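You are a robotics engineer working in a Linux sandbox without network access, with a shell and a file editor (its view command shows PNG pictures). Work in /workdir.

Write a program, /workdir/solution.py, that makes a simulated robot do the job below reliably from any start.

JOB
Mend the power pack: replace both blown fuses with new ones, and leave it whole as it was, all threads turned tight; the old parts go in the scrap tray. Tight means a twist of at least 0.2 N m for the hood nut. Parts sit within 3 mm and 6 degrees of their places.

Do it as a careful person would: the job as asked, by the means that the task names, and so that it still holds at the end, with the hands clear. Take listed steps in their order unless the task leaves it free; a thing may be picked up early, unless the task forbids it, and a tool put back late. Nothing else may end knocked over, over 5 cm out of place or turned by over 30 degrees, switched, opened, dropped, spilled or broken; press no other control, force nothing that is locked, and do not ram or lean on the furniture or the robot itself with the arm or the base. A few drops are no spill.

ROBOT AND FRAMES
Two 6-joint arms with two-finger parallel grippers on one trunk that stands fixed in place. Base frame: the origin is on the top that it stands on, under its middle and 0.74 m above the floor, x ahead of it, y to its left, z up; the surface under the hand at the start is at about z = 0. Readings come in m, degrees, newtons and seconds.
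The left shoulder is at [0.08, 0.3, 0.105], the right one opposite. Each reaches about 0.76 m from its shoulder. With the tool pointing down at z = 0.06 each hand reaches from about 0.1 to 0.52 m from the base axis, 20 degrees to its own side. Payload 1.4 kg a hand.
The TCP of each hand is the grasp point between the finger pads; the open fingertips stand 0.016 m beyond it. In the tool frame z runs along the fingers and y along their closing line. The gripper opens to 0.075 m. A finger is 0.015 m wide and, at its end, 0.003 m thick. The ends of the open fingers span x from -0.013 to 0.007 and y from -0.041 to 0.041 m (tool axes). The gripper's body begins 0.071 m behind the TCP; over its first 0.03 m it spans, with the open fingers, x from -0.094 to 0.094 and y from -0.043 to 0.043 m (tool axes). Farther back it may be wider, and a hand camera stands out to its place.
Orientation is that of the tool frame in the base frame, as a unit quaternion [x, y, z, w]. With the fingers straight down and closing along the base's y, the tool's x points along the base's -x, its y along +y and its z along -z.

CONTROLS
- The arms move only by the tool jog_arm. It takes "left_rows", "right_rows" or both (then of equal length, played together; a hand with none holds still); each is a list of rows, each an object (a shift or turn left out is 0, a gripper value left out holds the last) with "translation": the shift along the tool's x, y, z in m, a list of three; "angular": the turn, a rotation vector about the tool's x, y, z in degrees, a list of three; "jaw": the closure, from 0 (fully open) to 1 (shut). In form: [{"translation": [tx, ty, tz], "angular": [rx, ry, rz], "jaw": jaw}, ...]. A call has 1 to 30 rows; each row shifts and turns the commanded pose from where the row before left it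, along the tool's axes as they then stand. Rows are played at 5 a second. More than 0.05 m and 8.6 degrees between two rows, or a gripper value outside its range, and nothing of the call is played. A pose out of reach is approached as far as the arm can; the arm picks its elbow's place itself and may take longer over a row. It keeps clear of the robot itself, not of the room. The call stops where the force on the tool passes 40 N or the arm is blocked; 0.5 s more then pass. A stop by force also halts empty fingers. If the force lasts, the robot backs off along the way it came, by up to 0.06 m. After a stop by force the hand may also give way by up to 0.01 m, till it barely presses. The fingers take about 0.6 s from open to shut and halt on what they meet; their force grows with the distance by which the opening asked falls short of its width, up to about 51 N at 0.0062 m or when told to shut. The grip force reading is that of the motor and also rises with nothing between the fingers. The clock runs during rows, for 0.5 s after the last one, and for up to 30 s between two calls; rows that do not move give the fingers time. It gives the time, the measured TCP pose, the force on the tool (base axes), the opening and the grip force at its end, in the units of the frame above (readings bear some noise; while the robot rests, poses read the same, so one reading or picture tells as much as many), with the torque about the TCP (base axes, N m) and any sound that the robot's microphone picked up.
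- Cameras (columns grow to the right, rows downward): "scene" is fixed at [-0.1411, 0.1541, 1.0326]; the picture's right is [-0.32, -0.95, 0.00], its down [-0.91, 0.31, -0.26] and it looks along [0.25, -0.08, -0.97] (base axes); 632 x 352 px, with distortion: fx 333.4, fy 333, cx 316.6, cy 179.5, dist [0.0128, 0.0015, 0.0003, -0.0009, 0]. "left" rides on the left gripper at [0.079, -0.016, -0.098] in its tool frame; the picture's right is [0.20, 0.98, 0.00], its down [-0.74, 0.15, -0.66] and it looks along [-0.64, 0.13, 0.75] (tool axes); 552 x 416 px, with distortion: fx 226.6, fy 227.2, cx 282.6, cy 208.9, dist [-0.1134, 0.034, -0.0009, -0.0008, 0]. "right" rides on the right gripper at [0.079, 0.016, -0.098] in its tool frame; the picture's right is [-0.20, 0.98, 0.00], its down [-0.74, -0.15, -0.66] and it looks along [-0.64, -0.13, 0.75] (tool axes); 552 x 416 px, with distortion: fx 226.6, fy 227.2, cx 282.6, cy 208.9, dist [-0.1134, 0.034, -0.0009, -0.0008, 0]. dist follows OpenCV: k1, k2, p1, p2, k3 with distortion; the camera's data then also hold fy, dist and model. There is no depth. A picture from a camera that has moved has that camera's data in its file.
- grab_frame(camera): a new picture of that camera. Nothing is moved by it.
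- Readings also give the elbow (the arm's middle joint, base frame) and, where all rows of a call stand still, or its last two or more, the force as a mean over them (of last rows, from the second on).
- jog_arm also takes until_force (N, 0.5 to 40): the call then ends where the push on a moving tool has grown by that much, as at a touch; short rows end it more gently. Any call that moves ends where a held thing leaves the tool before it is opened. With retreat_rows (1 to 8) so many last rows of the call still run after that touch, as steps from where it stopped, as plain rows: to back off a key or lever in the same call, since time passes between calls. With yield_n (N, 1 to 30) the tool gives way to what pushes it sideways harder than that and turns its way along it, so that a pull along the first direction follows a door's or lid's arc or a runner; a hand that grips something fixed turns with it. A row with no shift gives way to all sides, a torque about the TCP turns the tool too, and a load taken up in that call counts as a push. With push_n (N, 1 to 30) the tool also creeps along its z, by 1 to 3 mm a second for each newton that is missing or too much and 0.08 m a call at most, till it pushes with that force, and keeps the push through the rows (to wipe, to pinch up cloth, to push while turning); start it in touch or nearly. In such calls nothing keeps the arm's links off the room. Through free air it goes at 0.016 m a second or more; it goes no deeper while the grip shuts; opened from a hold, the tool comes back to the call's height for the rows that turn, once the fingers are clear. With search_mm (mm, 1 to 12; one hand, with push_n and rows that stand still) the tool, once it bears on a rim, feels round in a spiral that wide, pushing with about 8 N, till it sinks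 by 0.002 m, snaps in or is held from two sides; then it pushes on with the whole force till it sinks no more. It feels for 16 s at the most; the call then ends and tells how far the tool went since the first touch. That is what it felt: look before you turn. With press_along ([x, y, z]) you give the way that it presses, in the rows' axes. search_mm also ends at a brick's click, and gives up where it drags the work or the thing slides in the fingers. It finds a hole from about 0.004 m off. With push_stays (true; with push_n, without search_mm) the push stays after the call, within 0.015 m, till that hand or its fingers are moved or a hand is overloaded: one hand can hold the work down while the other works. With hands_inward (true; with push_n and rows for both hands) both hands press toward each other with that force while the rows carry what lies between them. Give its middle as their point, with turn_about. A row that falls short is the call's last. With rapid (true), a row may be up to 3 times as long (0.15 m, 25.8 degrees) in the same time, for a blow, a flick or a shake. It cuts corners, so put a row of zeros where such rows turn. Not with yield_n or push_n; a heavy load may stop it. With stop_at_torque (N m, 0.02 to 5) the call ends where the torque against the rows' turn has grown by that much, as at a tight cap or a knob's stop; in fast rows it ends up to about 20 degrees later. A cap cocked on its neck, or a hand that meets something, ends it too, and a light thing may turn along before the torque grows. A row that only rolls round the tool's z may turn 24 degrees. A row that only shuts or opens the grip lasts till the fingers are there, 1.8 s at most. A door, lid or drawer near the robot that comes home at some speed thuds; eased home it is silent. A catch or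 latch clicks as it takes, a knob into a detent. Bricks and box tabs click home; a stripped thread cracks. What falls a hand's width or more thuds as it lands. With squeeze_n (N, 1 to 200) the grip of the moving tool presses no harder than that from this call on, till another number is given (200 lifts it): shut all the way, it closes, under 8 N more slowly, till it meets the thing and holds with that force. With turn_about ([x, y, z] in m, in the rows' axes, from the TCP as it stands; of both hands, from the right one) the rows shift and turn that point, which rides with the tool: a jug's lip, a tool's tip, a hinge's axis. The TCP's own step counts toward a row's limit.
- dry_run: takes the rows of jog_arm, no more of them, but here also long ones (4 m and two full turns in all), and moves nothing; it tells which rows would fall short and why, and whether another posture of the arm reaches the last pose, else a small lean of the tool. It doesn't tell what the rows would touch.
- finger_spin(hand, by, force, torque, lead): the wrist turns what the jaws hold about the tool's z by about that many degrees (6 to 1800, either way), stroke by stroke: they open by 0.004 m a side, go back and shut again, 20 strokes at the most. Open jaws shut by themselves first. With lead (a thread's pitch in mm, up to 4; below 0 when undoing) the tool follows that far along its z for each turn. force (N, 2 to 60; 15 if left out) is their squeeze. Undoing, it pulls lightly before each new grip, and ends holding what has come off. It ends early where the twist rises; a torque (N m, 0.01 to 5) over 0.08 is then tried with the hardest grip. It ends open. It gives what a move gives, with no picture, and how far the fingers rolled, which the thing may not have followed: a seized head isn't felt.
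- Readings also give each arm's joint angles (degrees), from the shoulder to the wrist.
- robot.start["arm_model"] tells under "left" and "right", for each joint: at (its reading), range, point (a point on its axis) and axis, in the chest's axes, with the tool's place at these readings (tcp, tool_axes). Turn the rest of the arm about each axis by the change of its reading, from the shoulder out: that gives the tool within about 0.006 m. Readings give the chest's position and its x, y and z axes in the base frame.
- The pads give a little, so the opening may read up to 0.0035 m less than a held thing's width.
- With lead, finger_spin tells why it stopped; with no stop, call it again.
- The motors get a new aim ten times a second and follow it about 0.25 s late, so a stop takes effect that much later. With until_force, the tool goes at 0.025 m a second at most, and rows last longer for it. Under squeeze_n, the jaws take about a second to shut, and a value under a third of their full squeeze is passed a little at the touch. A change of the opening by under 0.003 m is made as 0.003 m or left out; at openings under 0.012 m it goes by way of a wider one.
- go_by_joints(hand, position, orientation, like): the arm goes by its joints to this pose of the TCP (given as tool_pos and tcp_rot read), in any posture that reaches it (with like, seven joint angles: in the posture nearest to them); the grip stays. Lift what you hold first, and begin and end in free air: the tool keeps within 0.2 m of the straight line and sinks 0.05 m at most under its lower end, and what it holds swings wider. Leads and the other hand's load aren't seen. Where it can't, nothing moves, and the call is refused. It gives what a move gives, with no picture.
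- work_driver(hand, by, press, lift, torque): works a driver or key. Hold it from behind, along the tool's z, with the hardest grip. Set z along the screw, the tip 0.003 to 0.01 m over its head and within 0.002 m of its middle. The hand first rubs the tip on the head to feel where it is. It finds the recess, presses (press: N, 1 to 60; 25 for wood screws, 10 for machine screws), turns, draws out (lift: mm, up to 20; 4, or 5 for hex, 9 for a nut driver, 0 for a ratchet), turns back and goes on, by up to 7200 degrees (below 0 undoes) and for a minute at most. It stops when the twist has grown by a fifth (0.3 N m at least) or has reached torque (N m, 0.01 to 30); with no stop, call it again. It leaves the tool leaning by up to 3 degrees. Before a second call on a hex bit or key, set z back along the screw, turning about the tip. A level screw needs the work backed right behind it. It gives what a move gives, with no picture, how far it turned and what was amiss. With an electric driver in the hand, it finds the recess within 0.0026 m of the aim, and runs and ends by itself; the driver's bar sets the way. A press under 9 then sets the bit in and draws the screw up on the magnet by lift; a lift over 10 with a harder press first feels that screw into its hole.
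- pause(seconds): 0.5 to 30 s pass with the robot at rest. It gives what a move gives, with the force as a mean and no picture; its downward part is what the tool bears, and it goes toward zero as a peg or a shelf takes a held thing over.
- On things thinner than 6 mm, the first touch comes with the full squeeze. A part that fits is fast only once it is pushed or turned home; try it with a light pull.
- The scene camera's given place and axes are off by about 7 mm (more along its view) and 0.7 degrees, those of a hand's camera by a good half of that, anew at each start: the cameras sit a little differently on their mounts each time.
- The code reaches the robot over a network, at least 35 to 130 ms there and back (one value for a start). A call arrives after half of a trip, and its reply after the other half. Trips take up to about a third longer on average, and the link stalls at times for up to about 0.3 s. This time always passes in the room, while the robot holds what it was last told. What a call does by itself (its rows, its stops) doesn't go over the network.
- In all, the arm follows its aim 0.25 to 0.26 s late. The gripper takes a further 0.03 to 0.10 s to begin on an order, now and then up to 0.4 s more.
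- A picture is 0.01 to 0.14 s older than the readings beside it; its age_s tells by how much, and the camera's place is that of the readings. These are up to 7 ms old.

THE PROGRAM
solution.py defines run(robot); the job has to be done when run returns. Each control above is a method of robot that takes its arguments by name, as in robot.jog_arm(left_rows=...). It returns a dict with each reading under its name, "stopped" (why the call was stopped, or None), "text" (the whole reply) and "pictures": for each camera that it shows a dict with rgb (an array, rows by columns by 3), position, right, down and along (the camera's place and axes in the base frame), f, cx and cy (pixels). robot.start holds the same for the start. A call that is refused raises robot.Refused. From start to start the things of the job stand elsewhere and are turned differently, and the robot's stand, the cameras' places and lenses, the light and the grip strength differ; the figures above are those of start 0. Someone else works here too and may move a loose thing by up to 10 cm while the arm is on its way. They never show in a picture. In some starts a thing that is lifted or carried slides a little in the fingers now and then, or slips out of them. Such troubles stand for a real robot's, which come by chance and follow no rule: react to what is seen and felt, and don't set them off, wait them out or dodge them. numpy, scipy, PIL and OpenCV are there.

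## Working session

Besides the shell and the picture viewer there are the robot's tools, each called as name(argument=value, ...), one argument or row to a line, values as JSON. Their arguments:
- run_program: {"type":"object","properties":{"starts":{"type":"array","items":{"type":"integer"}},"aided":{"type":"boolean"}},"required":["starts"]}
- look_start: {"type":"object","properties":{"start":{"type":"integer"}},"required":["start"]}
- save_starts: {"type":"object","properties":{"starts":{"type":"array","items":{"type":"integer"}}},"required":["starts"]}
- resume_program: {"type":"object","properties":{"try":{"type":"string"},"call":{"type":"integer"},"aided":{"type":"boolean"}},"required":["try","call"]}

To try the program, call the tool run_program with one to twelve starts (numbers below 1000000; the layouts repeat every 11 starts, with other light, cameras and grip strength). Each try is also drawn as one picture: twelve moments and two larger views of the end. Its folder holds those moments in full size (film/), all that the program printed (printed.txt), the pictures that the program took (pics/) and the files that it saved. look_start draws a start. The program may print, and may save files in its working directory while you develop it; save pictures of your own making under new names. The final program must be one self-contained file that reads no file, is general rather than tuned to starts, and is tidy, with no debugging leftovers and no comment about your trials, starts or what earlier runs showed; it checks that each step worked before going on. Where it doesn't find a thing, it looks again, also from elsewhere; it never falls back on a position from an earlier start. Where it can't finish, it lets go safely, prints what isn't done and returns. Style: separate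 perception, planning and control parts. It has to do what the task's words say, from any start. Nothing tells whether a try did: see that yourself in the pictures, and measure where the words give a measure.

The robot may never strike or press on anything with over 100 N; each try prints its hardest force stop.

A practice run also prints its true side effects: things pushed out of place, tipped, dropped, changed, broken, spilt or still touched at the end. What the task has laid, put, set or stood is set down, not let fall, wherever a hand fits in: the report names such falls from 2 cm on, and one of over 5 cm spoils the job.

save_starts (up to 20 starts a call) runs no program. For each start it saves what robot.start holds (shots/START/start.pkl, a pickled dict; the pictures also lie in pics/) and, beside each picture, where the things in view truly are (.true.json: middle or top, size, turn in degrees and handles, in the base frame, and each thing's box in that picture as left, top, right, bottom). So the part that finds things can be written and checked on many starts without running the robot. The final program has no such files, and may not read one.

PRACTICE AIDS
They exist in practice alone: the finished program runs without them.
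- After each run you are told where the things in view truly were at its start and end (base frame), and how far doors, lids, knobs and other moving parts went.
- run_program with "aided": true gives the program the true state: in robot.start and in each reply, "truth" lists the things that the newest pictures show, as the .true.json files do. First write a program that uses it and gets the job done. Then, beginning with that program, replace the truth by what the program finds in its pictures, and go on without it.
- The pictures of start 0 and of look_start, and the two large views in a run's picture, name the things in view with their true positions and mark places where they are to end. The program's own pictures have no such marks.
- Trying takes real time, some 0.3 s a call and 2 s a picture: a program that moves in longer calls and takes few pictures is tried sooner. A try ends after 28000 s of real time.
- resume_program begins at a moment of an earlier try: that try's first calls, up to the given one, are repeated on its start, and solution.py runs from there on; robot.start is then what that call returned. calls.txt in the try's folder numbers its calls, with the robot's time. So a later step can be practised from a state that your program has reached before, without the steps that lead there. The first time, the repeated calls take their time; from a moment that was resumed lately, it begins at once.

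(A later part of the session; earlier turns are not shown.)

```bash
cd /workdir/src && cat p0_head.py p1_geometry.py; cat x_job.py; cat ../tmp/t74.py
```

```text
"""Mends the power pack: both blown fuses go to the scrap tray, two new ones go in,
and the hood is put back and screwed tight.

Lengths are in metres and angles in degrees. A pose is a 4 x 4 matrix in the base frame.
The file has five parts: geometry, perception, planning, control and the job itself.
"""
import copy
import functools
import itertools
import re
from dataclasses import dataclass, field, replace

import cv2
import numpy as np
from scipy.ndimage import map_coordinates
from scipy.optimize import least_squares
from scipy.spatial import ConvexHull
from scipy.spatial.transform import Rotation

# ======================================================================================
# Geometry: frames, the arms' kinematics and the shapes of the things
# ======================================================================================

X, Y, Z = np.eye(3)
FINGERS_DOWN = np.diag([-1.0, 1.0, -1.0])
HALF_TURN = np.diag([-1.0, -1.0, 1.0, 1.0])
inverse = np.linalg.inv


def turn(vector):
    """The rotation for a rotation vector in degrees."""
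    return cv2.Rodrigues(np.radians(np.asarray(vector, float)))[0]


def turn_between(start, end):
    """The rotation vector (base axes) that turns one pose into another."""
    return Rotation.from_matrix(end[:3, :3] @ start[:3, :3].T).as_rotvec(degrees=True)


def frame(position=(0, 0, 0), rotation=np.eye(3)):
    pose = np.eye(4)
    pose[:3, :3], pose[:3, 3] = rotation, position
    return pose


def level(position, yaw=0.0):
    return frame(position, turn(yaw * Z))


def levelled(pose, height=0.0):
    """The pose with its tilt taken out, at this height."""
    return level((*pose[:2, 3], height), yaw_of(pose))


def pointing_down(position, yaw):
    """A tool pose; at yaw 0 the hand's camera is on the side toward -x."""
    return frame(position, turn(yaw * Z) @ FINGERS_DOWN)


def shifted(pose, by):
    return frame(pose[:3, 3] + by, pose[:3, :3])


def turned(pose, vector):
    """The pose turned about its own origin by a rotation vector in base axes."""
    return frame(pose[:3, 3], turn(vector) @ pose[:3, :3])


def apply(pose, points):
    return np.asarray(points, float) @ pose[:3, :3].T + pose[:3, 3]


def yaw_of(pose):
    return np.degrees(np.arctan2(pose[1, 0], pose[0, 0]))


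def tilt_of(pose):
    return np.degrees(np.arccos(np.clip(pose[2, 2], -1, 1)))


def apart(a, b):
    """The horizontal distance between two poses."""
    return np.linalg.norm(a[:2, 3] - b[:2, 3])


def wrapped(degrees, period=360):
    return (degrees + period / 2) % period - period / 2


def aligned(pose, like):
    """The pose, or the same turned half round, whichever is more like another."""
    return pose if pose[:2, 0] @ like[:2, 0] >= 0 else pose @ HALF_TURN


def unit(vectors):
    return vectors / np.maximum(np.linalg.norm(vectors, axis=-1, keepdims=True), 1e-12)


def heading(degrees):
    return turn(degrees * Z) @ X


def lattice(low, high, step):
    """Points that fill a box, at most a step apart."""
    counts = np.ceil(np.subtract(high, low) / step - 1e-6).astype(int) + 1
    return np.array(list(itertools.product(*(np.linspace(*axis) for axis in zip(low, high, counts)))))


def straight_line(start, end, step, turn_step=7.0):
    """Evenly spaced poses from just after start up to end."""
    shift, rotation = end[:3, 3] - start[:3, 3], turn_between(start, end)
    count = int(np.ceil(max(np.linalg.norm(shift) / step, np.linalg.norm(rotation) / turn_step, 1)))
    return [turned(shifted(start, shift * t), rotation * t) for t in np.arange(1, count + 1) / count]


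class Kinematics:
    """One arm. Its true joint angles are the motors' readings plus `offsets`."""

    LIMITS = np.array([[-148, 173], [-88, 118], [2, 175], [-88, 88], [2, 178], [-118, 118]], float)
    UPPER_ARM, FOREARM, WRIST, TOOL = 0.264, (0.245, 0, 0.06), 0.074, np.array([0.044, 0, 0.1663])

    def __init__(self, side):
        self.sign = 1 if side == "left" else -1
        self.base = np.array([0.06, 0.3 * self.sign, 0.105])
        self.offsets = np.zeros(6)

    def skeleton(self, q):
        """The shoulder, the elbow, the wrist's frame (x pointing outward) and the tool's pose."""
        plane = turn(-self.sign * q[0] * Z)
        shoulder = self.base + plane @ (0.02 * X)
        elbow = shoulder + plane @ turn(q[1] * Y) @ (self.UPPER_ARM * Z)
        pitched = plane @ turn((q[1] + q[2] + q[3] - 180) * Y)
        wrist = elbow + plane @ turn((q[1] + q[2] - 90) * Y) @ self.FOREARM - pitched @ (self.WRIST * Z)
        rotation = pitched @ turn(self.sign * (q[4] - 90) * X) @ turn(self.sign * q[5] * Z) @ FINGERS_DOWN
        return shoulder, elbow, frame(wrist, pitched), frame(wrist + rotation @ self.TOOL, rotation)

    def forward(self, q):
        return self.skeleton(q)[3]

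    def joints(self, pose):
        """The joint angles for a pose; where it is too far, those of the stretched arm, off limits."""
        wrist = pose[:3, 3] - pose[:3, :3] @ self.TOOL - self.base
        bearing = np.degrees(np.arctan2(wrist[1], wrist[0]))
        hand = turn(-bearing * Z) @ pose[:3, :3] @ FINGERS_DOWN
        pitch = np.arctan2(hand[0, 2], hand[2, 2])
        roll = -np.arcsin(np.clip(hand[1, 2], -1, 1))
        spin = np.arctan2(hand[1, 0], hand[1, 1])
        out = np.hypot(wrist[0], wrist[1]) - 0.02 + self.WRIST * np.sin(pitch)
        up = wrist[2] + self.WRIST * np.cos(pitch)
        upper, fore = self.UPPER_ARM, np.linalg.norm(self.FOREARM)
        cosine = (out ** 2 + up ** 2 - upper ** 2 - fore ** 2) / (2 * upper * fore)
        if abs(cosine) > 0.98:
            return np.full(6, 999.0)
        bend = np.arccos(cosine)
        shoulder = np.arctan2(out, up) - np.arctan2(fore * np.sin(bend), upper + fore * cosine)
        elbow = bend + np.arctan2(self.FOREARM[2], self.FOREARM[0])
        return np.degrees([-self.sign * np.radians(bearing), shoulder, elbow, pitch + np.pi - shoulder - elbow,
                           self.sign * roll + np.pi / 2, self.sign * spin])

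    def true_pose(self, read):
        return self.forward(self.joints(read) + self.offsets)

    def read_pose(self, true):
        return self.forward(self.joints(true) - self.offsets)

    def slack(self, true):
        """How far the nearest joint is from its limit with the tool at this pose."""
        q = self.joints(true) - self.offsets
        return min((q - self.LIMITS[:, 0]).min(), (self.LIMITS[:, 1] - q).min())

    def bearing(self, pose):
        return np.degrees(np.arctan2(pose[1, 3] - self.base[1], pose[0, 3] - self.base[0]))

    def polar(self, radius, bearing, height):
        return np.append((self.base + radius * heading(bearing))[:2], height)


# The pack's frame lies on the table under its middle, with x along it and y toward its back.
# The hood's frame has the same origin while the hood is on.
PACK_HALF = np.array([0.09, 0.06])
DECK, HOOD_TOP, HANDLE_TOP, STUD_TOP = 0.046, 0.09, 0.118, 0.101
BOARD_HALF = np.array([0.082, 0.052])
STUDS = [np.array([x, 0, STUD_TOP]) for x in (-0.072, 0.072)]
HOLDERS = [np.array([x, -0.028, 0.0615]) for x in (-0.029, 0.029)]  # the middles of seated fuses
SLOT_PITCH, SLOT_WIDTH, SLOT_SPAN, SLOTS = 0.008, 0.00236, (0.024, 0.050), 13
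NUT_RADIUS, NUT_HEIGHT, THREAD_PITCH = 0.013, 0.014, 0.001
NUT_SEATED, NUT_FREE = HOOD_TOP + NUT_HEIGHT / 2, 0.103  # the heights of its middle at the two ends of the thread
FUSE_RADIUS, FUSE_LENGTH = 0.005, 0.038
TRAY_HALF, TRAY_FLOOR, TRAY_RIM = np.array([0.065, 0.05]), 0.004, 0.022
REST_HALF, REST_BASE, REST_TOP = np.array([0.03, 0.045]), 0.01, 0.022
CRADLES = [np.array([x, y, 0]) for x in (-0.015, 0.015) for y in (-0.024, 0.024)]  # on the fuse rest
LEAFLET_WIDTH, LEAFLET_LEAN, LEAFLET_LENGTH = 0.42, 33.0, 0.32
HANDLE_WIDTH = 0.015
HEIGHT_AT_REST = {"hood": -DECK, "nut": NUT_HEIGHT / 2, "new fuse": FUSE_RADIUS, "blown fuse": FUSE_RADIUS}  # of the origin
FINGERTIP = 0.0156  # beyond the TCP
CAMERA = np.array([0.079, 0, -0.098])  # about where it is in the tool frame


def cylinder(radius, *heights):
    """Points on level circles about the z axis."""
    return np.array([radius * heading(angle) + height * Z for height in heights for angle in range(0, 360, 12)])


FUSE_SHAPE = [cylinder(FUSE_RADIUS, -FUSE_LENGTH / 2, FUSE_LENGTH / 2)[:, ::-1]]
TRAY_SHAPE = [np.vstack([corner + cylinder(0.008, 0, TRAY_RIM) for corner in lattice((*0.008 - TRAY_HALF, 0), (*TRAY_HALF - 0.008, 0), 1)])]
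SHAPES = {"nut": [cylinder(0.0127, NUT_HEIGHT / 2), cylinder(0.003, NUT_HEIGHT / 2)], "tray": TRAY_SHAPE,
          "stud": [cylinder(0.003, HOOD_TOP - STUD_TOP, 0)], "new fuse": FUSE_SHAPE, "blown fuse": FUSE_SHAPE}


def finger_outline(z, opening):
    """The corners of the cross-section of the finger on the +y side, at this tool z."""
    far = max(-0.005 - 0.92 * (FINGERTIP - z), -0.051)
    thickness = np.interp(z, [-0.05, -0.014, FINGERTIP], [0.0238, 0.00855, 0.0025])
    inner = opening / 2
    return np.array([[0.0067, inner, z], [0.0067, inner + thickness, z],
                     [far, inner + max(thickness / 2, 0.0025), z], [far, inner, z]])


def hand_parts(opening):
    """The hand as convex parts, each given by its corners in the tool frame."""
    heights = (FINGERTIP, -0.014, -0.035, -0.05, -0.065)
    fingers = [np.vstack([finger_outline(a, opening), finger_outline(b, opening)]) * [1, side, 1]
               for side in (1, -1) for a, b in zip(heights, heights[1:])]
    half = max(0.045, opening / 2 + 0.024)
    return fingers + [np.array(list(itertools.product((-0.094, 0.008), (-half, half), (-0.053, -0.14))))]


def box(pose, low, high):
    """An obstacle between two corners of a frame, as (inverse pose of its middle, half size)."""
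    low, high = np.asarray(low, float), np.asarray(high, float)
    return inverse(pose @ frame((low + high) / 2)), (high - low) / 2


def block(pose, half, bottom, top):
    return box(pose, (-half[0], -half[1], bottom), (half[0], half[1], top))


def corners_of(obstacle):
    to_box, half = obstacle
    return apply(inverse(to_box), lattice(-half, half, 1.0))


def boxes_of(thing):
    if thing.kind == "hood":
        return [block(thing.pose, PACK_HALF, DECK, HOOD_TOP), block(thing.pose, (0.032, 0.008), HOOD_TOP, HANDLE_TOP)]
    if thing.kind == "nut":
        return [block(thing.pose, (NUT_RADIUS, NUT_RADIUS), -NUT_HEIGHT / 2, NUT_HEIGHT / 2)]
    return [block(thing.pose, (FUSE_LENGTH / 2, FUSE_RADIUS), -FUSE_RADIUS, FUSE_RADIUS)]


def distances_to(points, obstacles):
    """For each obstacle, each point's distance from it; below zero inside it."""
    beyond = np.array([np.abs(apply(to_box, points)) - half for to_box, half in obstacles])
    return np.linalg.norm(np.maximum(beyond, 0), axis=-1) + np.minimum(beyond.max(-1), 0)


def distance_to(points, obstacles):
    return distances_to(points, obstacles).min(0)


def distance_to_rod(points, start, end, radius):
    offsets, rod = points - start, np.subtract(end, start)
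    share = np.clip((offsets * rod).sum(-1) / (rod * rod).sum(-1), 0, 1)
    return np.linalg.norm(offsets - share[..., None] * rod, axis=-1) - radius


# The robot's own work place: its table, the bench to the left of that, the wall to the right and the arms' foot plates.
TABLE_MIDDLE, TABLE_HALF = frame((0.3, -0.078, 0)), np.array([0.4, 0.508])
TABLE = block(TABLE_MIDDLE, TABLE_HALF, -0.1, 0)
FURNITURE = [box(frame(), (-0.2, 0.435, -0.1), (0.8, 0.8, 0.145)), box(frame(), (-0.2, -0.8, -0.1), (0.8, -0.595, 0.6))]
FOOT_PLATES = [block(frame((0.06, y, 0)), (0.04, 0.104), -0.01, 0.008) for y in (0.3, -0.3)]
TRUNK = [((0, 0, -0.05), (0, 0, 0.03), 0.05), ((0, 0, 0), (0, 0, 0.075), 0.035), ((0, 0, 0.09), (-0.14, 0, 0.5), 0.018),
         ((0.06, 0.3, 0), (0.06, 0.3, 0.1), 0.04), ((0.06, -0.3, 0), (0.06, -0.3, 0.1), 0.04)]  # rods: ends and radius


ATTEMPTS = 5
_print = print


def print(*a):
    log("   PRINT", *a)
    _print(f"#{CALLS[0]}", *a)


RESUME = None
_fs, _bf = fit_shape, best_fit


def best_fit(view, kind, guess, *a, **k):
    import sys
    out = _bf(view, kind, guess, *a, **k)
    if not sys._getframe(1).f_code.co_name.startswith(("<", "find_small")):
        log("   best_fit", kind, "moved", ((inverse(guess) @ out[0])[:3, 3] * 1e3).round(1), "%.2f" % out[1])
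    return out


def fit_shape(view, kind, guess, *a, **k):
    import sys
    out = _fs(view, kind, guess, *a, **k)
    if not sys._getframe(1).f_code.co_name.startswith(("<", "find_small")):
        log("   fit_shape", kind, "moved", ((inverse(guess) @ out[0])[:3, 3] * 1e3).round(1), "%.2f" % out[1])
    return out


traced(Job, "slide_of_held", lambda o: "%.1f" % (o * 1e3))
traced(NutWork, "do_up")
traced(ClipWork, "push_in")
_sees = World.sees


def sees(self, thing, views, radius=None):
    ok = _sees(self, thing, views, radius)
    log("   sees", thing.kind, ok, thing.place, P(thing.pose))
    return ok


World.sees = sees
traced(World, "sees_tray")
traced(Job, "approach", lambda o: (o[0].side, o[1]))
_detour = WayFinder.detour


def detour(self):
    t = time.process_time()
    way = _detour(self)
    log("   detour room %.0f" % (self.step * 1e3 - 10), way and len(way), "%.1fs" % (time.process_time() - t))
    return way


WayFinder.detour = detour
_press = Arm.press


def press(self, goal, *a, **k):
    import sys
    out = _press(self, goal, *a, **k)
    f = sys._getframe(1)
    if f.f_code.co_name in ("find_end_stop", "push_in"):
        w = f.f_locals["self"]
        log("   clip along %.1f lateral %.1f rise %.1f" % (*(inverse(w.seat) @ self.held.pose)[:2, 3] * 1e3, w.rise() * 1e3))
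    return out


Arm.press = press
traced(Arm, "touch", lambda o: "%.1f" % (o * 1e3))


def show_truth():
    if TRUTH[0]:
        log("   TRUTH", *["%s%s%s/%s" % (o["name"].replace("power pack ", "").replace(" ", ""), [round(x * 1e3) for x in o["centre"]], o["yaw"], o["tilt"])
                          for o in TRUTH[0] if "centre" in o and "leaflet" not in o["name"]])


def run(robot):
    robot = Proxy(robot)
    first = 0
    if RESUME:
        job, first, CALLS[0] = load_state(RESUME, robot)
    else:
        job = Job(robot)
    try:
        for i, (what, how, *things) in enumerate(job.steps()):
            if i < first:
                continue
            views, job.views = job.views, job.views if i < 3 else []
            dump_state((job, i, CALLS[0]), f"step{i}_{CALLS[0]}.p")
            job.views = views
            STEP_START[0] = CALLS[0]
            log("=====", i, what, "call", CALLS[0])
            ok = job.attempt(what, how, *things)
            log("   time", robot.last.get("t"))
            show_truth()
            if not ok:
                print("FAILED", i, what)
                return
        job.attempt("finish", job.finish)
        print("done", CALLS[0])
    except Exception:
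        print("step", i, traceback.format_exc()[-300:])
from t29 import *
fs=pickle.load(open('held.p','rb'))
def scan(view,pose,low=1):
    eye = apply(inverse(pose), view.eye)
    arc = np.array([turn(angle * X) @ unit(eye * [0, 1, 1]) * FUSE_RADIUS for angle in range(-45, 46, 10)])
    rims = np.vstack([arc + np.sign(eye[0]) * x * X for x in (-0.0104, 0.0104, 0.0197)]+[np.sign(eye[0])*0.019*X-arc]*low)
    slides = np.arange(-0.008, 0.0081, 0.0001)
    image = np.log(view.smooth() + 10)
    sides = [view.project(apply(pose, rims + (slides[:, None, None] + by) * X)) for by in (-0.0004, 0.0004)]
    steps = np.linalg.norm([sample(channel, sides[0], 0) - sample(channel, sides[1], 0) for channel in image.transpose(2, 0, 1)], axis=0)
    return slides,np.minimum(steps,0.35).reshape(len(slides),-1,10).mean(2)
last=None;out=[]
for f in fs:
    v=load(f);h=v.d['hold'].copy()
    if 'take_hold' in f: base=h;print();print(f[23:25],v.name[:5],'pitch %.0f'%tilt_of(h@frame(rotation=turn(180*X))),end=': ')
    p=v.tool@base
    s,sc=scan(v,p);t=np.sqrt(sc).mean(1)**2;i=t.argmax();sec=t[np.abs(s-s[i])>0.002].max()
    print('%5.1f (%.2f %.2f)'%(s[i]*1e3,t[i],sec),end=' ')
```

```bash
cd /workdir/tmp && cat lg.py t29.py ld.py t71.py sh.py; cat ../src/build.py ../src/rs.sh; ls ../src
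```

```text
# usage: lg.py RUN_start from to [exclude-regex]
import sys,re,glob
f=glob.glob('/workdir/runs/'+sys.argv[1].replace(':','_start')+'/log.txt')[0];a,b=int(sys.argv[2]),int(sys.argv[3]);n=0
ex=sys.argv[4] if len(sys.argv)>4 else r'settle<|dry:|look \d|TRUTH|slide_of'
for l in open(f):
    m=re.match(r'#(\d+)|   look (\d+)',l)
    if m: n=int(m.group(1) or m.group(2))
    if a<=n<=b and not re.search(ex,l):
        l=re.sub(r'stopped in row.*?: (.{22}).*',r'STOP \1',l.rstrip());l=re.sub(r' \d+\.\d\ds$','',l)
        l=l.replace('press<move<','mv<').replace('go<try_to_go<','go<').replace('press<','').replace('<insert_fuse','').replace(' | yaw',' y').replace(' tilt ',' t').replace('   ',' ')
        print(l[:150])
from ld import *
import main
class Refused(Exception): pass
class In(pickle.Unpickler):
    def persistent_load(self,key): return None if key=='robot' else getattr(main,key)
def state(f): return In(open(glob.glob('/workdir/runs/'+f)[0],'rb')).load()[0]
if __name__=='__main__':
    job=state('039_start7/step6*');w=job.world;ims=[]
    for n in sorted(glob.glob('/workdir/runs/039_start7/*tray_unmoved.pkl'))[:2]:
        v=load(n).behind(w.screens());plan=Plan.around(np.array([0.19,0.155,0.011]),0.12,0.001);rgb,seen=plan.lay_out(v)
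        ims+=[bgr(rgb*(0.4+0.6*seen[...,None])),np.dstack([(redness(rgb)*255).astype(np.uint8)]*3)]
    print(P(w.tray));tile(ims,'a.png',4,1)
import sys,time,json,glob,pickle,os; sys.path.insert(0,'/workdir/src'); sys.path.insert(0,'/workdir')
from main import *
from tile import tile
np.set_printoptions(precision=4,suppress=True,linewidth=170)
def P(pose):
    if pose is None: return "None"
    return "(%.1f %.1f %.1f | yaw %.1f tilt %.1f)" % (*(pose[:3, 3] * 1e3), yaw_of(pose), min(tilt_of(pose), 180 - tilt_of(pose)))
def load(f,offsets=None):
    d=pickle.load(open(f,'rb'));k=Kinematics(d['side']);k.offsets=d['offsets'] if offsets is None else offsets[d['side']]
    pose=k.true_pose(d['read']);v=View(d['pic'],pose@d['mount'],d['tint'] if 'tint' in d else camera_tint(d['pic'],d['opening'],d['mount']));v.block(apply(pose,c) for c in hand_parts(d['opening']))
    v.d=d;v.tool=pose;v.name=os.path.basename(f)[:-4];v.truth=d['truth'];return v
def survey_views(run,cal=True):
    pack,off=pickle.load(open(run+'/calib.p','rb'))
    return pack,[load(f,off if cal else {'left':np.zeros(6),'right':np.zeros(6)}) for f in sorted(glob.glob(run+'/*_run.pkl'))]
def bgr(rgb): return np.clip(rgb,0,255).astype(np.uint8)[:,:,::-1].copy()
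def truth(v,name):
    return [level(t['centre'],t['yaw']) for t in v.truth if t['name']==name and 'centre' in t]
TP=level((0.135,-0.06,0),-90)
def truth_in(v,name,pack): return [pack@inverse(TP)@t for t in truth(v,name)]
def crop(v,point,half=45,sc=4):
    u=v.project(np.asarray(point));M=np.array([[sc,0,-(u[0]-half)*sc],[0,sc,-(u[1]-half)*sc]])
    return cv2.warpAffine(bgr(v.rgb),M,(2*half*sc,2*half*sc),flags=cv2.INTER_CUBIC),M
def dots(im,M,px,col=(0,0,255)):
    for p in np.reshape(px,(-1,2)):
        q=M[:,:2]@p+M[:,2];cv2.circle(im,(int(round(q[0])),int(round(q[1]))),1,col,-1)
def true_world(vs,pack):
    w=World(pack=pack);w.things.append(Thing('hood',pack));fs={}
    for v in vs:
        for t in truth_in(v,'scrap tray',pack): w.tray=shifted(t,-t[2,3]*Z)
        for t in truth_in(v,'fuse rest',pack): w.rest=shifted(t,-t[2,3]*Z)
        for t in truth_in(v,'power pack leaflet',pack): w.leaflet=shifted(t,-t[2,3]*Z)@frame((0,-0.096,0))
        for t in truth_in(v,'new fuse',pack): fs[tuple(t[:3,3].round(3))]=t
    w.fuses=list(fs.values());return w
def rel(a,b):
    if a is None: return 'None'
    d=inverse(b)@a;return '(%5.1f %5.1f %5.1f %5.1f)'%(*(d[:3,3]*1e3),(yaw_of(d)+90)%180-90)
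import sys,re,glob
for run in sys.argv[1:]:
  for f in sorted(glob.glob('/workdir/runs/%s*/log.txt'%run)):
    L=open(f).read().split('\n');n=0;cur=[];step=0;g=''
    for l in L:
        m=re.match(r'#(\d+) (\w)',l)
        if m: n=int(m.group(1));side=m.group(2)
        if l.startswith('====='): step=int(l.split()[1])
        if step not in (8,9): continue
        if 'approach ->' in l: g=re.sub(r'width=0.0|Grasp|[a-z]+=|\'| \d+\.\d+s|[(),]','',l.split('->')[1]).replace('0.0 ','0 ')
        if 'grip<take_hold' in l: cur=['#%d'%n,g.strip(),re.search(r'\((.*?) y',l).group(1),re.search(r'w[\d.]+',l).group(0)]
        if 'best_fit new fuse' in l and cur: cur.append('m'+re.search(r'\[\s*(\S+)',l).group(1)+'/'+l.split()[-1])
        if 'clip along' in l: cur.append('[%s %s %s]'%tuple(l.split()[2::2]))
        if 'snap' in l: cur.append('SNAP')
        if 'release<set_down' in l: print(f[-10:-8],*cur,'PARK',re.search(r'\((.*?) y',l).group(1));cur=[]
        if 'PRINT' in l: cur.append('!!'+l.split(':')[-1][:26])
        if 'push_in ->' in l: print(f[-10:-8],*cur,'OK');cur=[]
    if cur: print(f[-10:-8],*cur)
# usage: sh.py run cols scale crop(x0,y0,x1,y1)|- prefixes...
from ld import *
run=glob.glob('/workdir/runs/'+sys.argv[1]+'*')[0];c=eval(sys.argv[4]) if sys.argv[4]!='-' else (0,0,552,416)
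fs=[f for n in sys.argv[5:] for f in sorted(glob.glob(f'{run}/{n}*.pkl'))]
tile([bgr(load(f).rgb)[c[1]:c[3],c[0]:c[2]].copy() for f in fs],'/workdir/tmp/a.png',int(sys.argv[2]),float(sys.argv[3]),[os.path.basename(f)[:-4] for f in fs])
import glob,sys,os
os.chdir('/workdir/src')
s=''.join(open(f).read() for f in sorted(glob.glob('p[0-9]_*.py'))).rstrip()+'\n'
open('main.py','w').write(s)
if 'final' in sys.argv: open('/workdir/solution.py','w').write(s)
elif len(sys.argv)>1: open('/workdir/solution.py','w').write(s+open('dev_wrap.py').read()+'\n'+open(sys.argv[1]).read())
#!/bin/bash
# usage: rs.sh RUN STEP   (no args: no resume)
cd /workdir/src
if [ -z "$1" ]; then sed -i 's|^RESUME = .*|RESUME = None|' x_job.py; else f=$(ls /workdir/runs/$1*/step$2_*.p | tail -1); echo $f; sed -i "s|^RESUME = .*|RESUME = '$f'|" x_job.py; fi
python3 build.py x_job.py
build.py
dev_wrap.py
main.py
p0_head.py
p1_geometry.py
p2_perception.py
p3_planning.py
p4_control.py
p5_job.py
rs.sh
x_dry.py
x_fuse.py
x_job.py
x_nut.py
x_survey.py
x_t.py
```

```bash
cd /workdir/tmp && python3 t71.py 046 2>&1 | cut -c1-220 | head -150
```

```text
33 #436 left 1 0.006 0 10 -10 0.014 120.2 -202.6 24.6 w8.0 m-1.5/0.81 PARK 324.4 230.1 19.4
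33 #468 left 1 0.007 180 0 0 0 319.5 243.5 11.9 w8.7 m-2.1/0.38 PARK 320.4 245.6 13.6
33 #494 left 1 0.007 180 0 0 0 318.4 244.8 12.1 w8.7 m-2.3/0.42 PARK 317.9 243.1 12.3
33 #528 left 1 0.007 180 0 0 0 319.3 242.5 11.6 w8.7 m-3.1/0.33 m-2.7/0.46 !! the fuse has slid in the  PARK 318.1 241.8 13.9
33 #573 left 1 0.007 180 0 0 0 322.4 242.4 11.7 w8.7 m-0.6/0.44 m0.3/0.50 m0.1/0.42 [-2.6 -0.4 5.3] [-2.6 0.1 5.6] [-1.7 -1.1 5.5] !!   PRINT step 8     return
34 #283 right 1 0.007 180 0 0 0 121.4 75.5 17.4 w8.7 m4.4/0.35 m-0.6/0.58 m0./0.51 [-2.0 -0.1 5.7] [-2.1 -0.5 5.8] [-1.0 0.7 6.1] [1.0 0.2 5.6] [0.9 0.1 5.7] [1.3 1.0 5.9] [1.5 0.6 5.8] [1.6 0.7 6.0] [1.8 0.9 6.2] [1.9 0
34 #333 right 38 0.005 270 0 0 0 20.7 98.3 30.1 w36.7 m-0./0.92 PARK 220.3 -438.1 17.0
34 #355 right 1 0.007 180 0 0 0 224.5 -435.6 13.8 w8.7 m-0.3/0.60 m0.4/0.48 m0.2/0.56 [-1.1 -0.0 5.0] [-1.2 -0.5 4.8] [-0.3 0.3 5.1] [0.7 -0.1 6.6] [0.8 0.1 6.9] [1.4 0.4 7.1] [1.5 -0.1 6.2] [0.4 -0.6 4.8] [0.3 -0.6 5.6]
34 #405 right 1 0.007 180 0 0 0 217.0 -438.9 14.1 w8.7 m0.3/0.65 m0.3/0.49 m0.3/0.53 [-0.8 0.2 5.4] [-0.8 0.3 5.6] [0.4 0.6 5.3] [0.7 -0.4 5.6] [0.8 0.1 5.8] [1.2 0.4 6.2] [2.4 -0.2 8.0] [3.3 -0.5 8.3] [7.6 0.0 7.7] [8.8
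34 #455 right 1 0.007 180 0 0 0 215.7 -438.6 14.4 w8.7 m0.5/0.51 m0.2/0.37 m8.4/0.52 !! the fuse has slid in the  PARK 224.8 -442.6 15.6
34 #485 right 1 0.007 180 0 0 0 225.6 -442.4 14.1 w8.7 m0.3/0.65 m0.2/0.42 m0.4/0.53 [-1.2 -0.5 5.2] [-1.2 -0.8 5.3] [-0.3 0.1 5.9] [0.1 -1.0 5.0] [0.2 -0.6 5.2] [0.7 0.5 5.6] [2.9 -0.2 8.5] [2.8 -0.3 8.6] [4.4 0.2 8.6] 
34 #537 right 1 0.007 180 0 0 0 216.0 -438.3 14.2 w8.7 m0.6/0.60 m0.4/0.42 m0.1/0.53 [-1.3 0.3 5.2] [-1.3 0.1 5.4] [0.1 1.6 5.4] [0.2 -0.1 5.3] [0.2 0.0 5.5] [1.1 1.3 5.6] [2.4 1.1 7.7] [2.8 0.3 7.9] [5.8 0.4 7.7] [6.2 0
35 #270 right 1 0.007 180 0 0 0 260.8 -60.8 13.6 w8.6 m-0.3/0.57 m0.7/0.35 m1.1/0.38 [-2.4 -0.1 5.5] [-2.5 0.3 5.6] [0.2 0.7 6.3] [0.0 -0.0 5.9] [0.5 0.6 6.1] [2.3 0.5 6.3] [2.0 0.0 4.0] SNAP [1.5 -0.0 -1.7] [1.7 -0.2 -0
35 #313 left 1 0.007 180 0 -10 0 118.3 58.2 16.0 w8.6 m0.2/0.68 m0.4/0.43 m0.3/0.34 [-1.7 -0.3 6.0] [-1.6 -0.7 6.2] [0.7 -0.5 6.8] [0.1 -0.5 5.8] [0.2 0.7 6.2] [0.7 -0.4 6.3] [1.5 0.1 6.0] [1.5 0.0 6.3] [1.8 -0.4 6.2] [2
36 #262 left 1 0.007 0 -20 0 0 -23.7 180.0 21.2 w8.7 m0.6/0.59 PARK -40.5 120.1 22.5
36 #295 left 1 0.007 180 0 0 0 -38.4 120.5 19.2 w8.7 m-0.8/0.67 m0.3/0.44 m0.6/0.39 [-1.5 -0.7 6.5] [-1.4 -0.6 6.7] [-1.0 -1.3 6.6] [0.0 -0.9 6.4] [0.1 -1.0 6.7] [0.5 -1.3 7.0] [1.6 -1.2 6.7] [1.5 -0.7 7.0] [1.8 -0.2 7.2
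36 #345 right 1 0.007 180 0 0 0 241.4 -26.9 14.6 w8.7 m0./0.52 m8.5/0.66 !! the fuse has slid in the  PARK -27.4 -119.3 18.5
36 #375 right 1 0.007 180 0 0 0 -26.4 -119.4 16.3 w8.7 m-0.7/0.57 m0.4/0.38 m5.8/0.36 !! the fuse has slid in the  PARK -22.8 -121.4 17.5
36 #408 right 1 0.007 180 0 0 0 -23.9 -120.2 16.4 w8.7 m0./0.56 m0.3/0.36 m0.5/0.36 [-1.9 0.9 6.3] [-1.9 0.8 6.5] [-1.5 0.6 6.9] [1.0 0.5 5.9] [1.0 0.7 5.9] [1.7 1.1 6.2] [1.9 -0.1 4.0] SNAP [1.3 -0.3 -0.8] [1.6 0.3 -0.1
37 #264 left 1 0.007 180 0 10 0 217.0 61.5 14.3 w8.5 m0.4/0.76 m0.2/0.66 m0.3/0.59 [-1.1 0.3 5.9] [-1.1 0.7 6.2] [-0.5 -0.8 6.6] [0.6 -0.2 5.9] [0.7 -0.5 6.0] [1.2 -1.0 6.5] [1.9 0.1 4.3] SNAP [0.9 0.5 -1.0] [1.2 1.3 -0.
37 !! no hand gets at the new f !! no hand gets at the new f !! no hand gets at the new f !! no hand gets at the new f !! no hand gets at the new f !!   PRINT FAILED 9 fit the 
38 #283 left 1 0.007 0 0 0 0 -15.7 194.3 18.5 w8.7 m-0.5/0.62 m0.6/0.54 m8.3/0.48 !! the fuse has slid in the  PARK -38.0 194.5 19.5
38 #323 left 1 0.007 180 0 0 0 -38.4 196.9 18.9 w8.7 m-1.3/0.57 m0.4/0.51 m0.3/0.38 [-1.8 0.4 6.1] [-1.8 0.2 6.2] [-1.2 0.1 6.3] [0.4 0.2 5.9] [0.4 0.3 6.1] [1.0 0.0 6.2] [1.6 0.2 6.7] [1.6 0.7 6.8] [1.9 0.6 6.9] [2.1 0.
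38 #368 left 1 0.007 180 0 0 0 109.9 92.3 17.1 w8.5 m-0.6/0.66 m0.3/0.55 m0.1/0.56 [-1.4 -0.2 5.9] [-1.3 0.9 5.8] [0.9 -0.1 6.6] [0.5 1.8 5.0] [0.6 -0.2 5.5] [1.0 -0.1 5.9] [3.6 1.5 7.9] [3.8 0.6 8.4] [7.6 0.5 7.8] [9.5 
38 #433 left 1 0.007 180 0 0 0 -37.0 202.6 18.5 w8.9 m-1.3/0.54 m0.3/0.42 m0.1/0.46 [-1.0 -0.7 5.6] [-1.0 -0.6 5.8] [0.2 -0.8 6.0] [0.4 0.1 5.7] [0.4 -0.4 5.8] [1.4 -1.4 6.2] [1.5 0.0 5.3] SNAP [0.5 -0.1 -1.1] [0.6 0.3 -
39 #268 right 1 0.007 180 0 10 0 104.0 69.3 20.6 w8.6 m0.4/0.71 m0.2/0.56 m7.8/0.64 !! the fuse has slid in the  PARK 226.5 -218.7 16.0
39 #303 right 1 0.007 180 0 0 0 225.6 -220.8 13.0 w8.8 m0.7/0.55 m0.6/0.48 m5.1/0.35 [-1.6 0.1 5.9] [-1.6 -0.1 6.0] [-1.0 0.8 6.3] [1.9 0.4 6.4] [1.9 0.3 6.5] [2.2 0.9 6.4] [2.6 -0.4 4.4] SNAP [1.5 -0.5 -0.9] [1.5 -0.4 -
39 #349 left 38 0.005 270 -30 0 0.0055 0.1 196.1 20.9 w36.9 m-0./0.93 PARK -44.5 120.9 23.1
39 #381 left 1 0.007 0 20 0 0 -38.7 128.3 18.3 w8.6 m-1./0.47 PARK -38.7 123.9 19.0
39 #413 left 1 0.007 180 20 0 0 -37.6 124.3 18.1 w8.6 m-0.6/0.47 PARK -40.5 124.8 19.4
39 #440 left 1 0.007 180 20 0 0 -39.8 124.4 18.4 w8.6 m-1.2/0.50 PARK -40.0 124.5 18.7
39 #469 left 1 0.007 180 20 0 0 -40.6 124.2 18.3 w8.6 m-0.7/0.58 PARK -40.8 124.5 19.1
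39 #502 left 1 0.007 180 20 0 0 -40.4 123.8 17.9 w8.6 m-0.1/0.38 PARK -40.1 122.8 18.8
39 #529 left 1 0.007 180 20 0 0 -39.3 122.7 18.2 w8.6 m-0.5/0.41 PARK -40.8 122.0 18.1
39 #562 left 1 0.007 180 20 0 0 -41.1 124.0 18.1 w8.6 m-0.5/0.50 PARK -40.3 125.3 18.7
39 #593 left 1 0.007 180 20 0 0 -38.8 124.0 18.3 w8.6 m-0.8/0.38 PARK -37.9 124.5 18.8
39 !!   PRINT step 9  = View(se
40 #263 left 1 0.007 0 10 0 0 83.1 113.1 17.6 w8.6 m-6.5/0.24 PARK 316.9 220.3 14.8
40 #301 left 1 0.007 180 0 0 0 319.2 219.9 13.6 w8.6 m0.5/0.33 m0.4/0.52 m5.1/0.49 !! the fuse has slid in the  PARK 323.8 220.0 14.8
40 #335 left 1 0.007 180 0 0 0 323.8 218.9 13.1 w8.6 m0./0.51 m0.3/0.52 m7.9/0.46 !! the fuse has slid in the  PARK 326.4 218.7 14.0
40 #374 left 1 0.007 180 0 0 0 323.3 218.9 13.2 w8.6 m-1.9/0.34 m-1.4/0.56 m0.2/0.41 [-2.2 -0.2 6.1] [-2.2 -0.2 6.2] [-1.7 -0.3 6.6] [-0.8 -0.4 5.8] [-0.8 -0.4 5.9] [-0.3 -0.4 6.1] [1.8 -0.6 7.7] [2.3 -0.5 8.1] [2.5 -1.2
40 #431 left 1 0.007 180 0 0 0 319.6 218.3 13.4 w8.6 m0.1/0.44 m0.3/0.53 m8.1/0.51 !! the fuse has slid in the  PARK 327.5 218.5 13.4
40 #471 left 1 0.007 180 0 0 0 326.1 219.4 13.0 w8.6 m-1.5/0.32 m-1./0.49 m0.1/0.46 [-1.6 0.0 5.7] [-1.6 0.0 5.9] [-1.2 0.0 6.1] [0.5 0.1 5.6] [0.5 0.3 5.8] [1.0 0.2 5.9] [1.9 0.7 6.2] [1.8 0.7 6.3] [2.2 0.1 6.5] [2.6 1.
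40 #516 right 38 0.005 270 20 0 0 249.0 -42.3 14.4 w37.1 m0./0.96 PARK 253.4 -182.8 16.3
40 #546 right 1 0.007 180 0 0 0 260.0 -177.5 13.2 w8.6 m0.5/0.65 m0.3/0.53 m0.3/0.41 [-2.0 0.3 5.6] [-1.9 0.7 5.9] [0.5 0.3 6.8] [0.7 -0.3 5.5] [0.7 -0.0 5.6] [1.6 0.3 6.3] [2.1 -0.8 3.3] SNAP [1.1 -0.6 -2.0] [1.5 -0.7 -
41 #304 right 1 0.007 0 0 0 0 243.2 -66.6 13.7 w8.5 m-0.1/0.56 m7.8/0.34 m1.2/0.43 [-2.4 -0.7 5.6] [-2.4 -0.5 5.7] [-0.7 -0.2 6.4] [-1.4 -0.4 5.3] [-1.4 -0.2 5.5] [-0.9 -0.0 5.8] [2.1 0.8 7.8] [2.1 0.0 8.1] [2.9 0.9 8.0]
41 #363 right 1 0.007 180 0 0 0 236.1 -201.1 15.3 w8.9 m0.2/0.53 m0.6/0.30 m1./0.44 [-1.6 0.3 5.1] [-1.6 0.4 5.3] [-0.8 0.3 6.1] [0.6 0.3 6.1] [0.6 0.3 6.3] [1.3 0.1 6.4] [1.5 -0.5 6.6] [0.8 -0.6 4.3] [1.0 -0.6 5.6] [3.1
41 #412 right 1 0.007 180 0 0 0 237.6 -202.1 15.2 w8.9 m-0./0.48 m0.7/0.42 m0.3/0.40 [-1.5 0.8 5.6] [-1.5 0.8 5.7] [-1.0 0.5 6.4] [-0.3 1.0 6.2] [-0.3 0.9 6.5] [0.0 0.7 6.7] [2.1 0.3 6.3] [2.1 0.6 6.5] [2.4 -0.0 6.8] [2.
41 #471 left 1 0.007 0 20 0 0 -39.9 135.0 18.6 w8.5 m-0.2/0.46 PARK -40.1 123.6 19.2
41 #501 left 1 0.007 180 20 0 0 -39.7 125.9 18.6 w8.5 m-0.9/0.41 PARK -40.8 124.8 19.2
41 #527 left 1 0.007 180 20 0 0 -41.9 123.9 18.7 w8.5 m-0.5/0.54 PARK -38.5 124.0 20.0
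41 #560 left 1 0.007 180 20 0 0 -39.6 123.6 18.7 w8.5 m-0.7/0.43 PARK -39.1 122.8 20.1
41 #588 left 1 0.007 180 20 0 0 -39.2 123.2 18.9 w8.5 m-0.8/0.41 PARK -39.5 123.1 20.0
41 #619 left 1 0.007 180 20 0 0 -39.9 122.4 18.5 w8.5 m-0.3/0.46 PARK -39.1 142.8 19.7
41 #650 left 1 0.007 180 20 0 0 -40.3 144.1 18.5 w8.5 m0.1/0.62 PARK -39.0 124.2 20.1
41 #680 left 1 0.007 180 20 0 0 -38.8 123.7 18.8 w8.5 m-1.3/0.46 PARK -39.6 123.8 19.8
41 #707 left 1 0.007 180 20 0 0 -39.4 124.9 18.8 w8.5 m-1.3/0.57 PARK -39.9 123.2 19.1
41 !!   PRINT step 9     return
42 #261 left 1 0.007 0 0 10 0 -31.7 159.5 19.6 w8.7 m-0.3/0.68 m0.5/0.47 m8.7/0.55 !! the fuse has slid in the  PARK 346.3 240.6 13.7
42 #300 left 1 0.007 180 0 0 0 344.7 240.9 12.1 w8.8 m-1.9/0.28 m-1.4/0.53 m0.3/0.45 [-2.1 1.1 6.1] [-2.0 0.8 6.5] [-0.2 0.2 6.5] [-0.2 -0.4 6.4] [-0.3 1.2 6.4] [1.1 0.2 6.6] [1.8 1.5 6.1] [0.7 0.6 4.9] [0.5 0.5 5.8] [0.
42 #373 left 1 0.007 180 0 0 0 342.4 239.0 12.7 w8.7 m0.5/0.24 m1.1/0.44 m0.2/0.53 [-0.4 -1.2 6.3] [-0.6 0.1 6.5] [0.1 -1.0 6.7] [0.8 -0.7 6.8] [0.8 -0.7 7.0] [1.0 -1.0 6.9] [2.1 0.1 5.7] SNAP [1.7 0.2 0.2] [1.6 0.1 1.0]
42 #416 left 1 0.007 180 -10 0 0 -49.8 110.1 21.7 w8.7 m-1.6/0.54 PARK 336.7 237.5 13.6
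42 #446 left 1 0.007 180 0 0 0 339.7 238.8 13.1 w8.7 m0.2/0.29 m1.2/0.37 m-0.3/0.45 [0.0 -0.1 5.8] [0.1 0.3 6.1] [0.6 -0.3 6.5] [1.9 0.2 6.7] [1.7 0.3 6.9] [2.4 -0.3 7.1] [2.8 0.6 4.9] SNAP [1.4 0.4 -0.0] [1.4 0.2 0.7] O
43 #284 left 1 0.007 0 0 10 0 -31.1 80.9 19.2 w8.7 m-1.3/0.59 m0./0.42 m0.6/0.41 [-2.5 0.2 5.8] [-1.6 0.2 6.1] [1.2 -1.1 5.8] [0.2 -0.7 4.5] [0.0 0.2 5.0] [0.4 -0.9 5.0] [3.4 -0.3 7.2] [3.6 -0.8 7.6] [5.6 -0.2 7.8] [7.6 
43 #342 left 1 0.007 180 0 0 0 316.0 258.7 13.5 w8.7 m0.7/0.23 m1.2/0.50 m0.2/0.54 [-2.7 0.4 6.0] [-2.6 0.2 6.3] [-1.8 0.0 6.6] [-0.3 1.2 7.1] [-0.1 0.7 7.4] [1.8 0.2 7.3] [2.7 1.7 5.9] SNAP [1.4 0.2 -0.5] [1.2 1.0 0.6] 
43 #384 left 1 0.007 180 0 0 0 95.4 80.8 16.9 w8.7 m0.2/0.68 m0.9/0.51 m0.1/0.47 [-1.8 0.3 6.5] [-1.7 0.0 6.6] [0.5 0.2 6.8] [0.1 0.9 6.7] [0.3 0.5 7.8] [1.2 0.1 6.5] [2.7 1.2 4.9] SNAP [1.2 1.3 -1.0] [1.7 1.0 -0.3] OK
```

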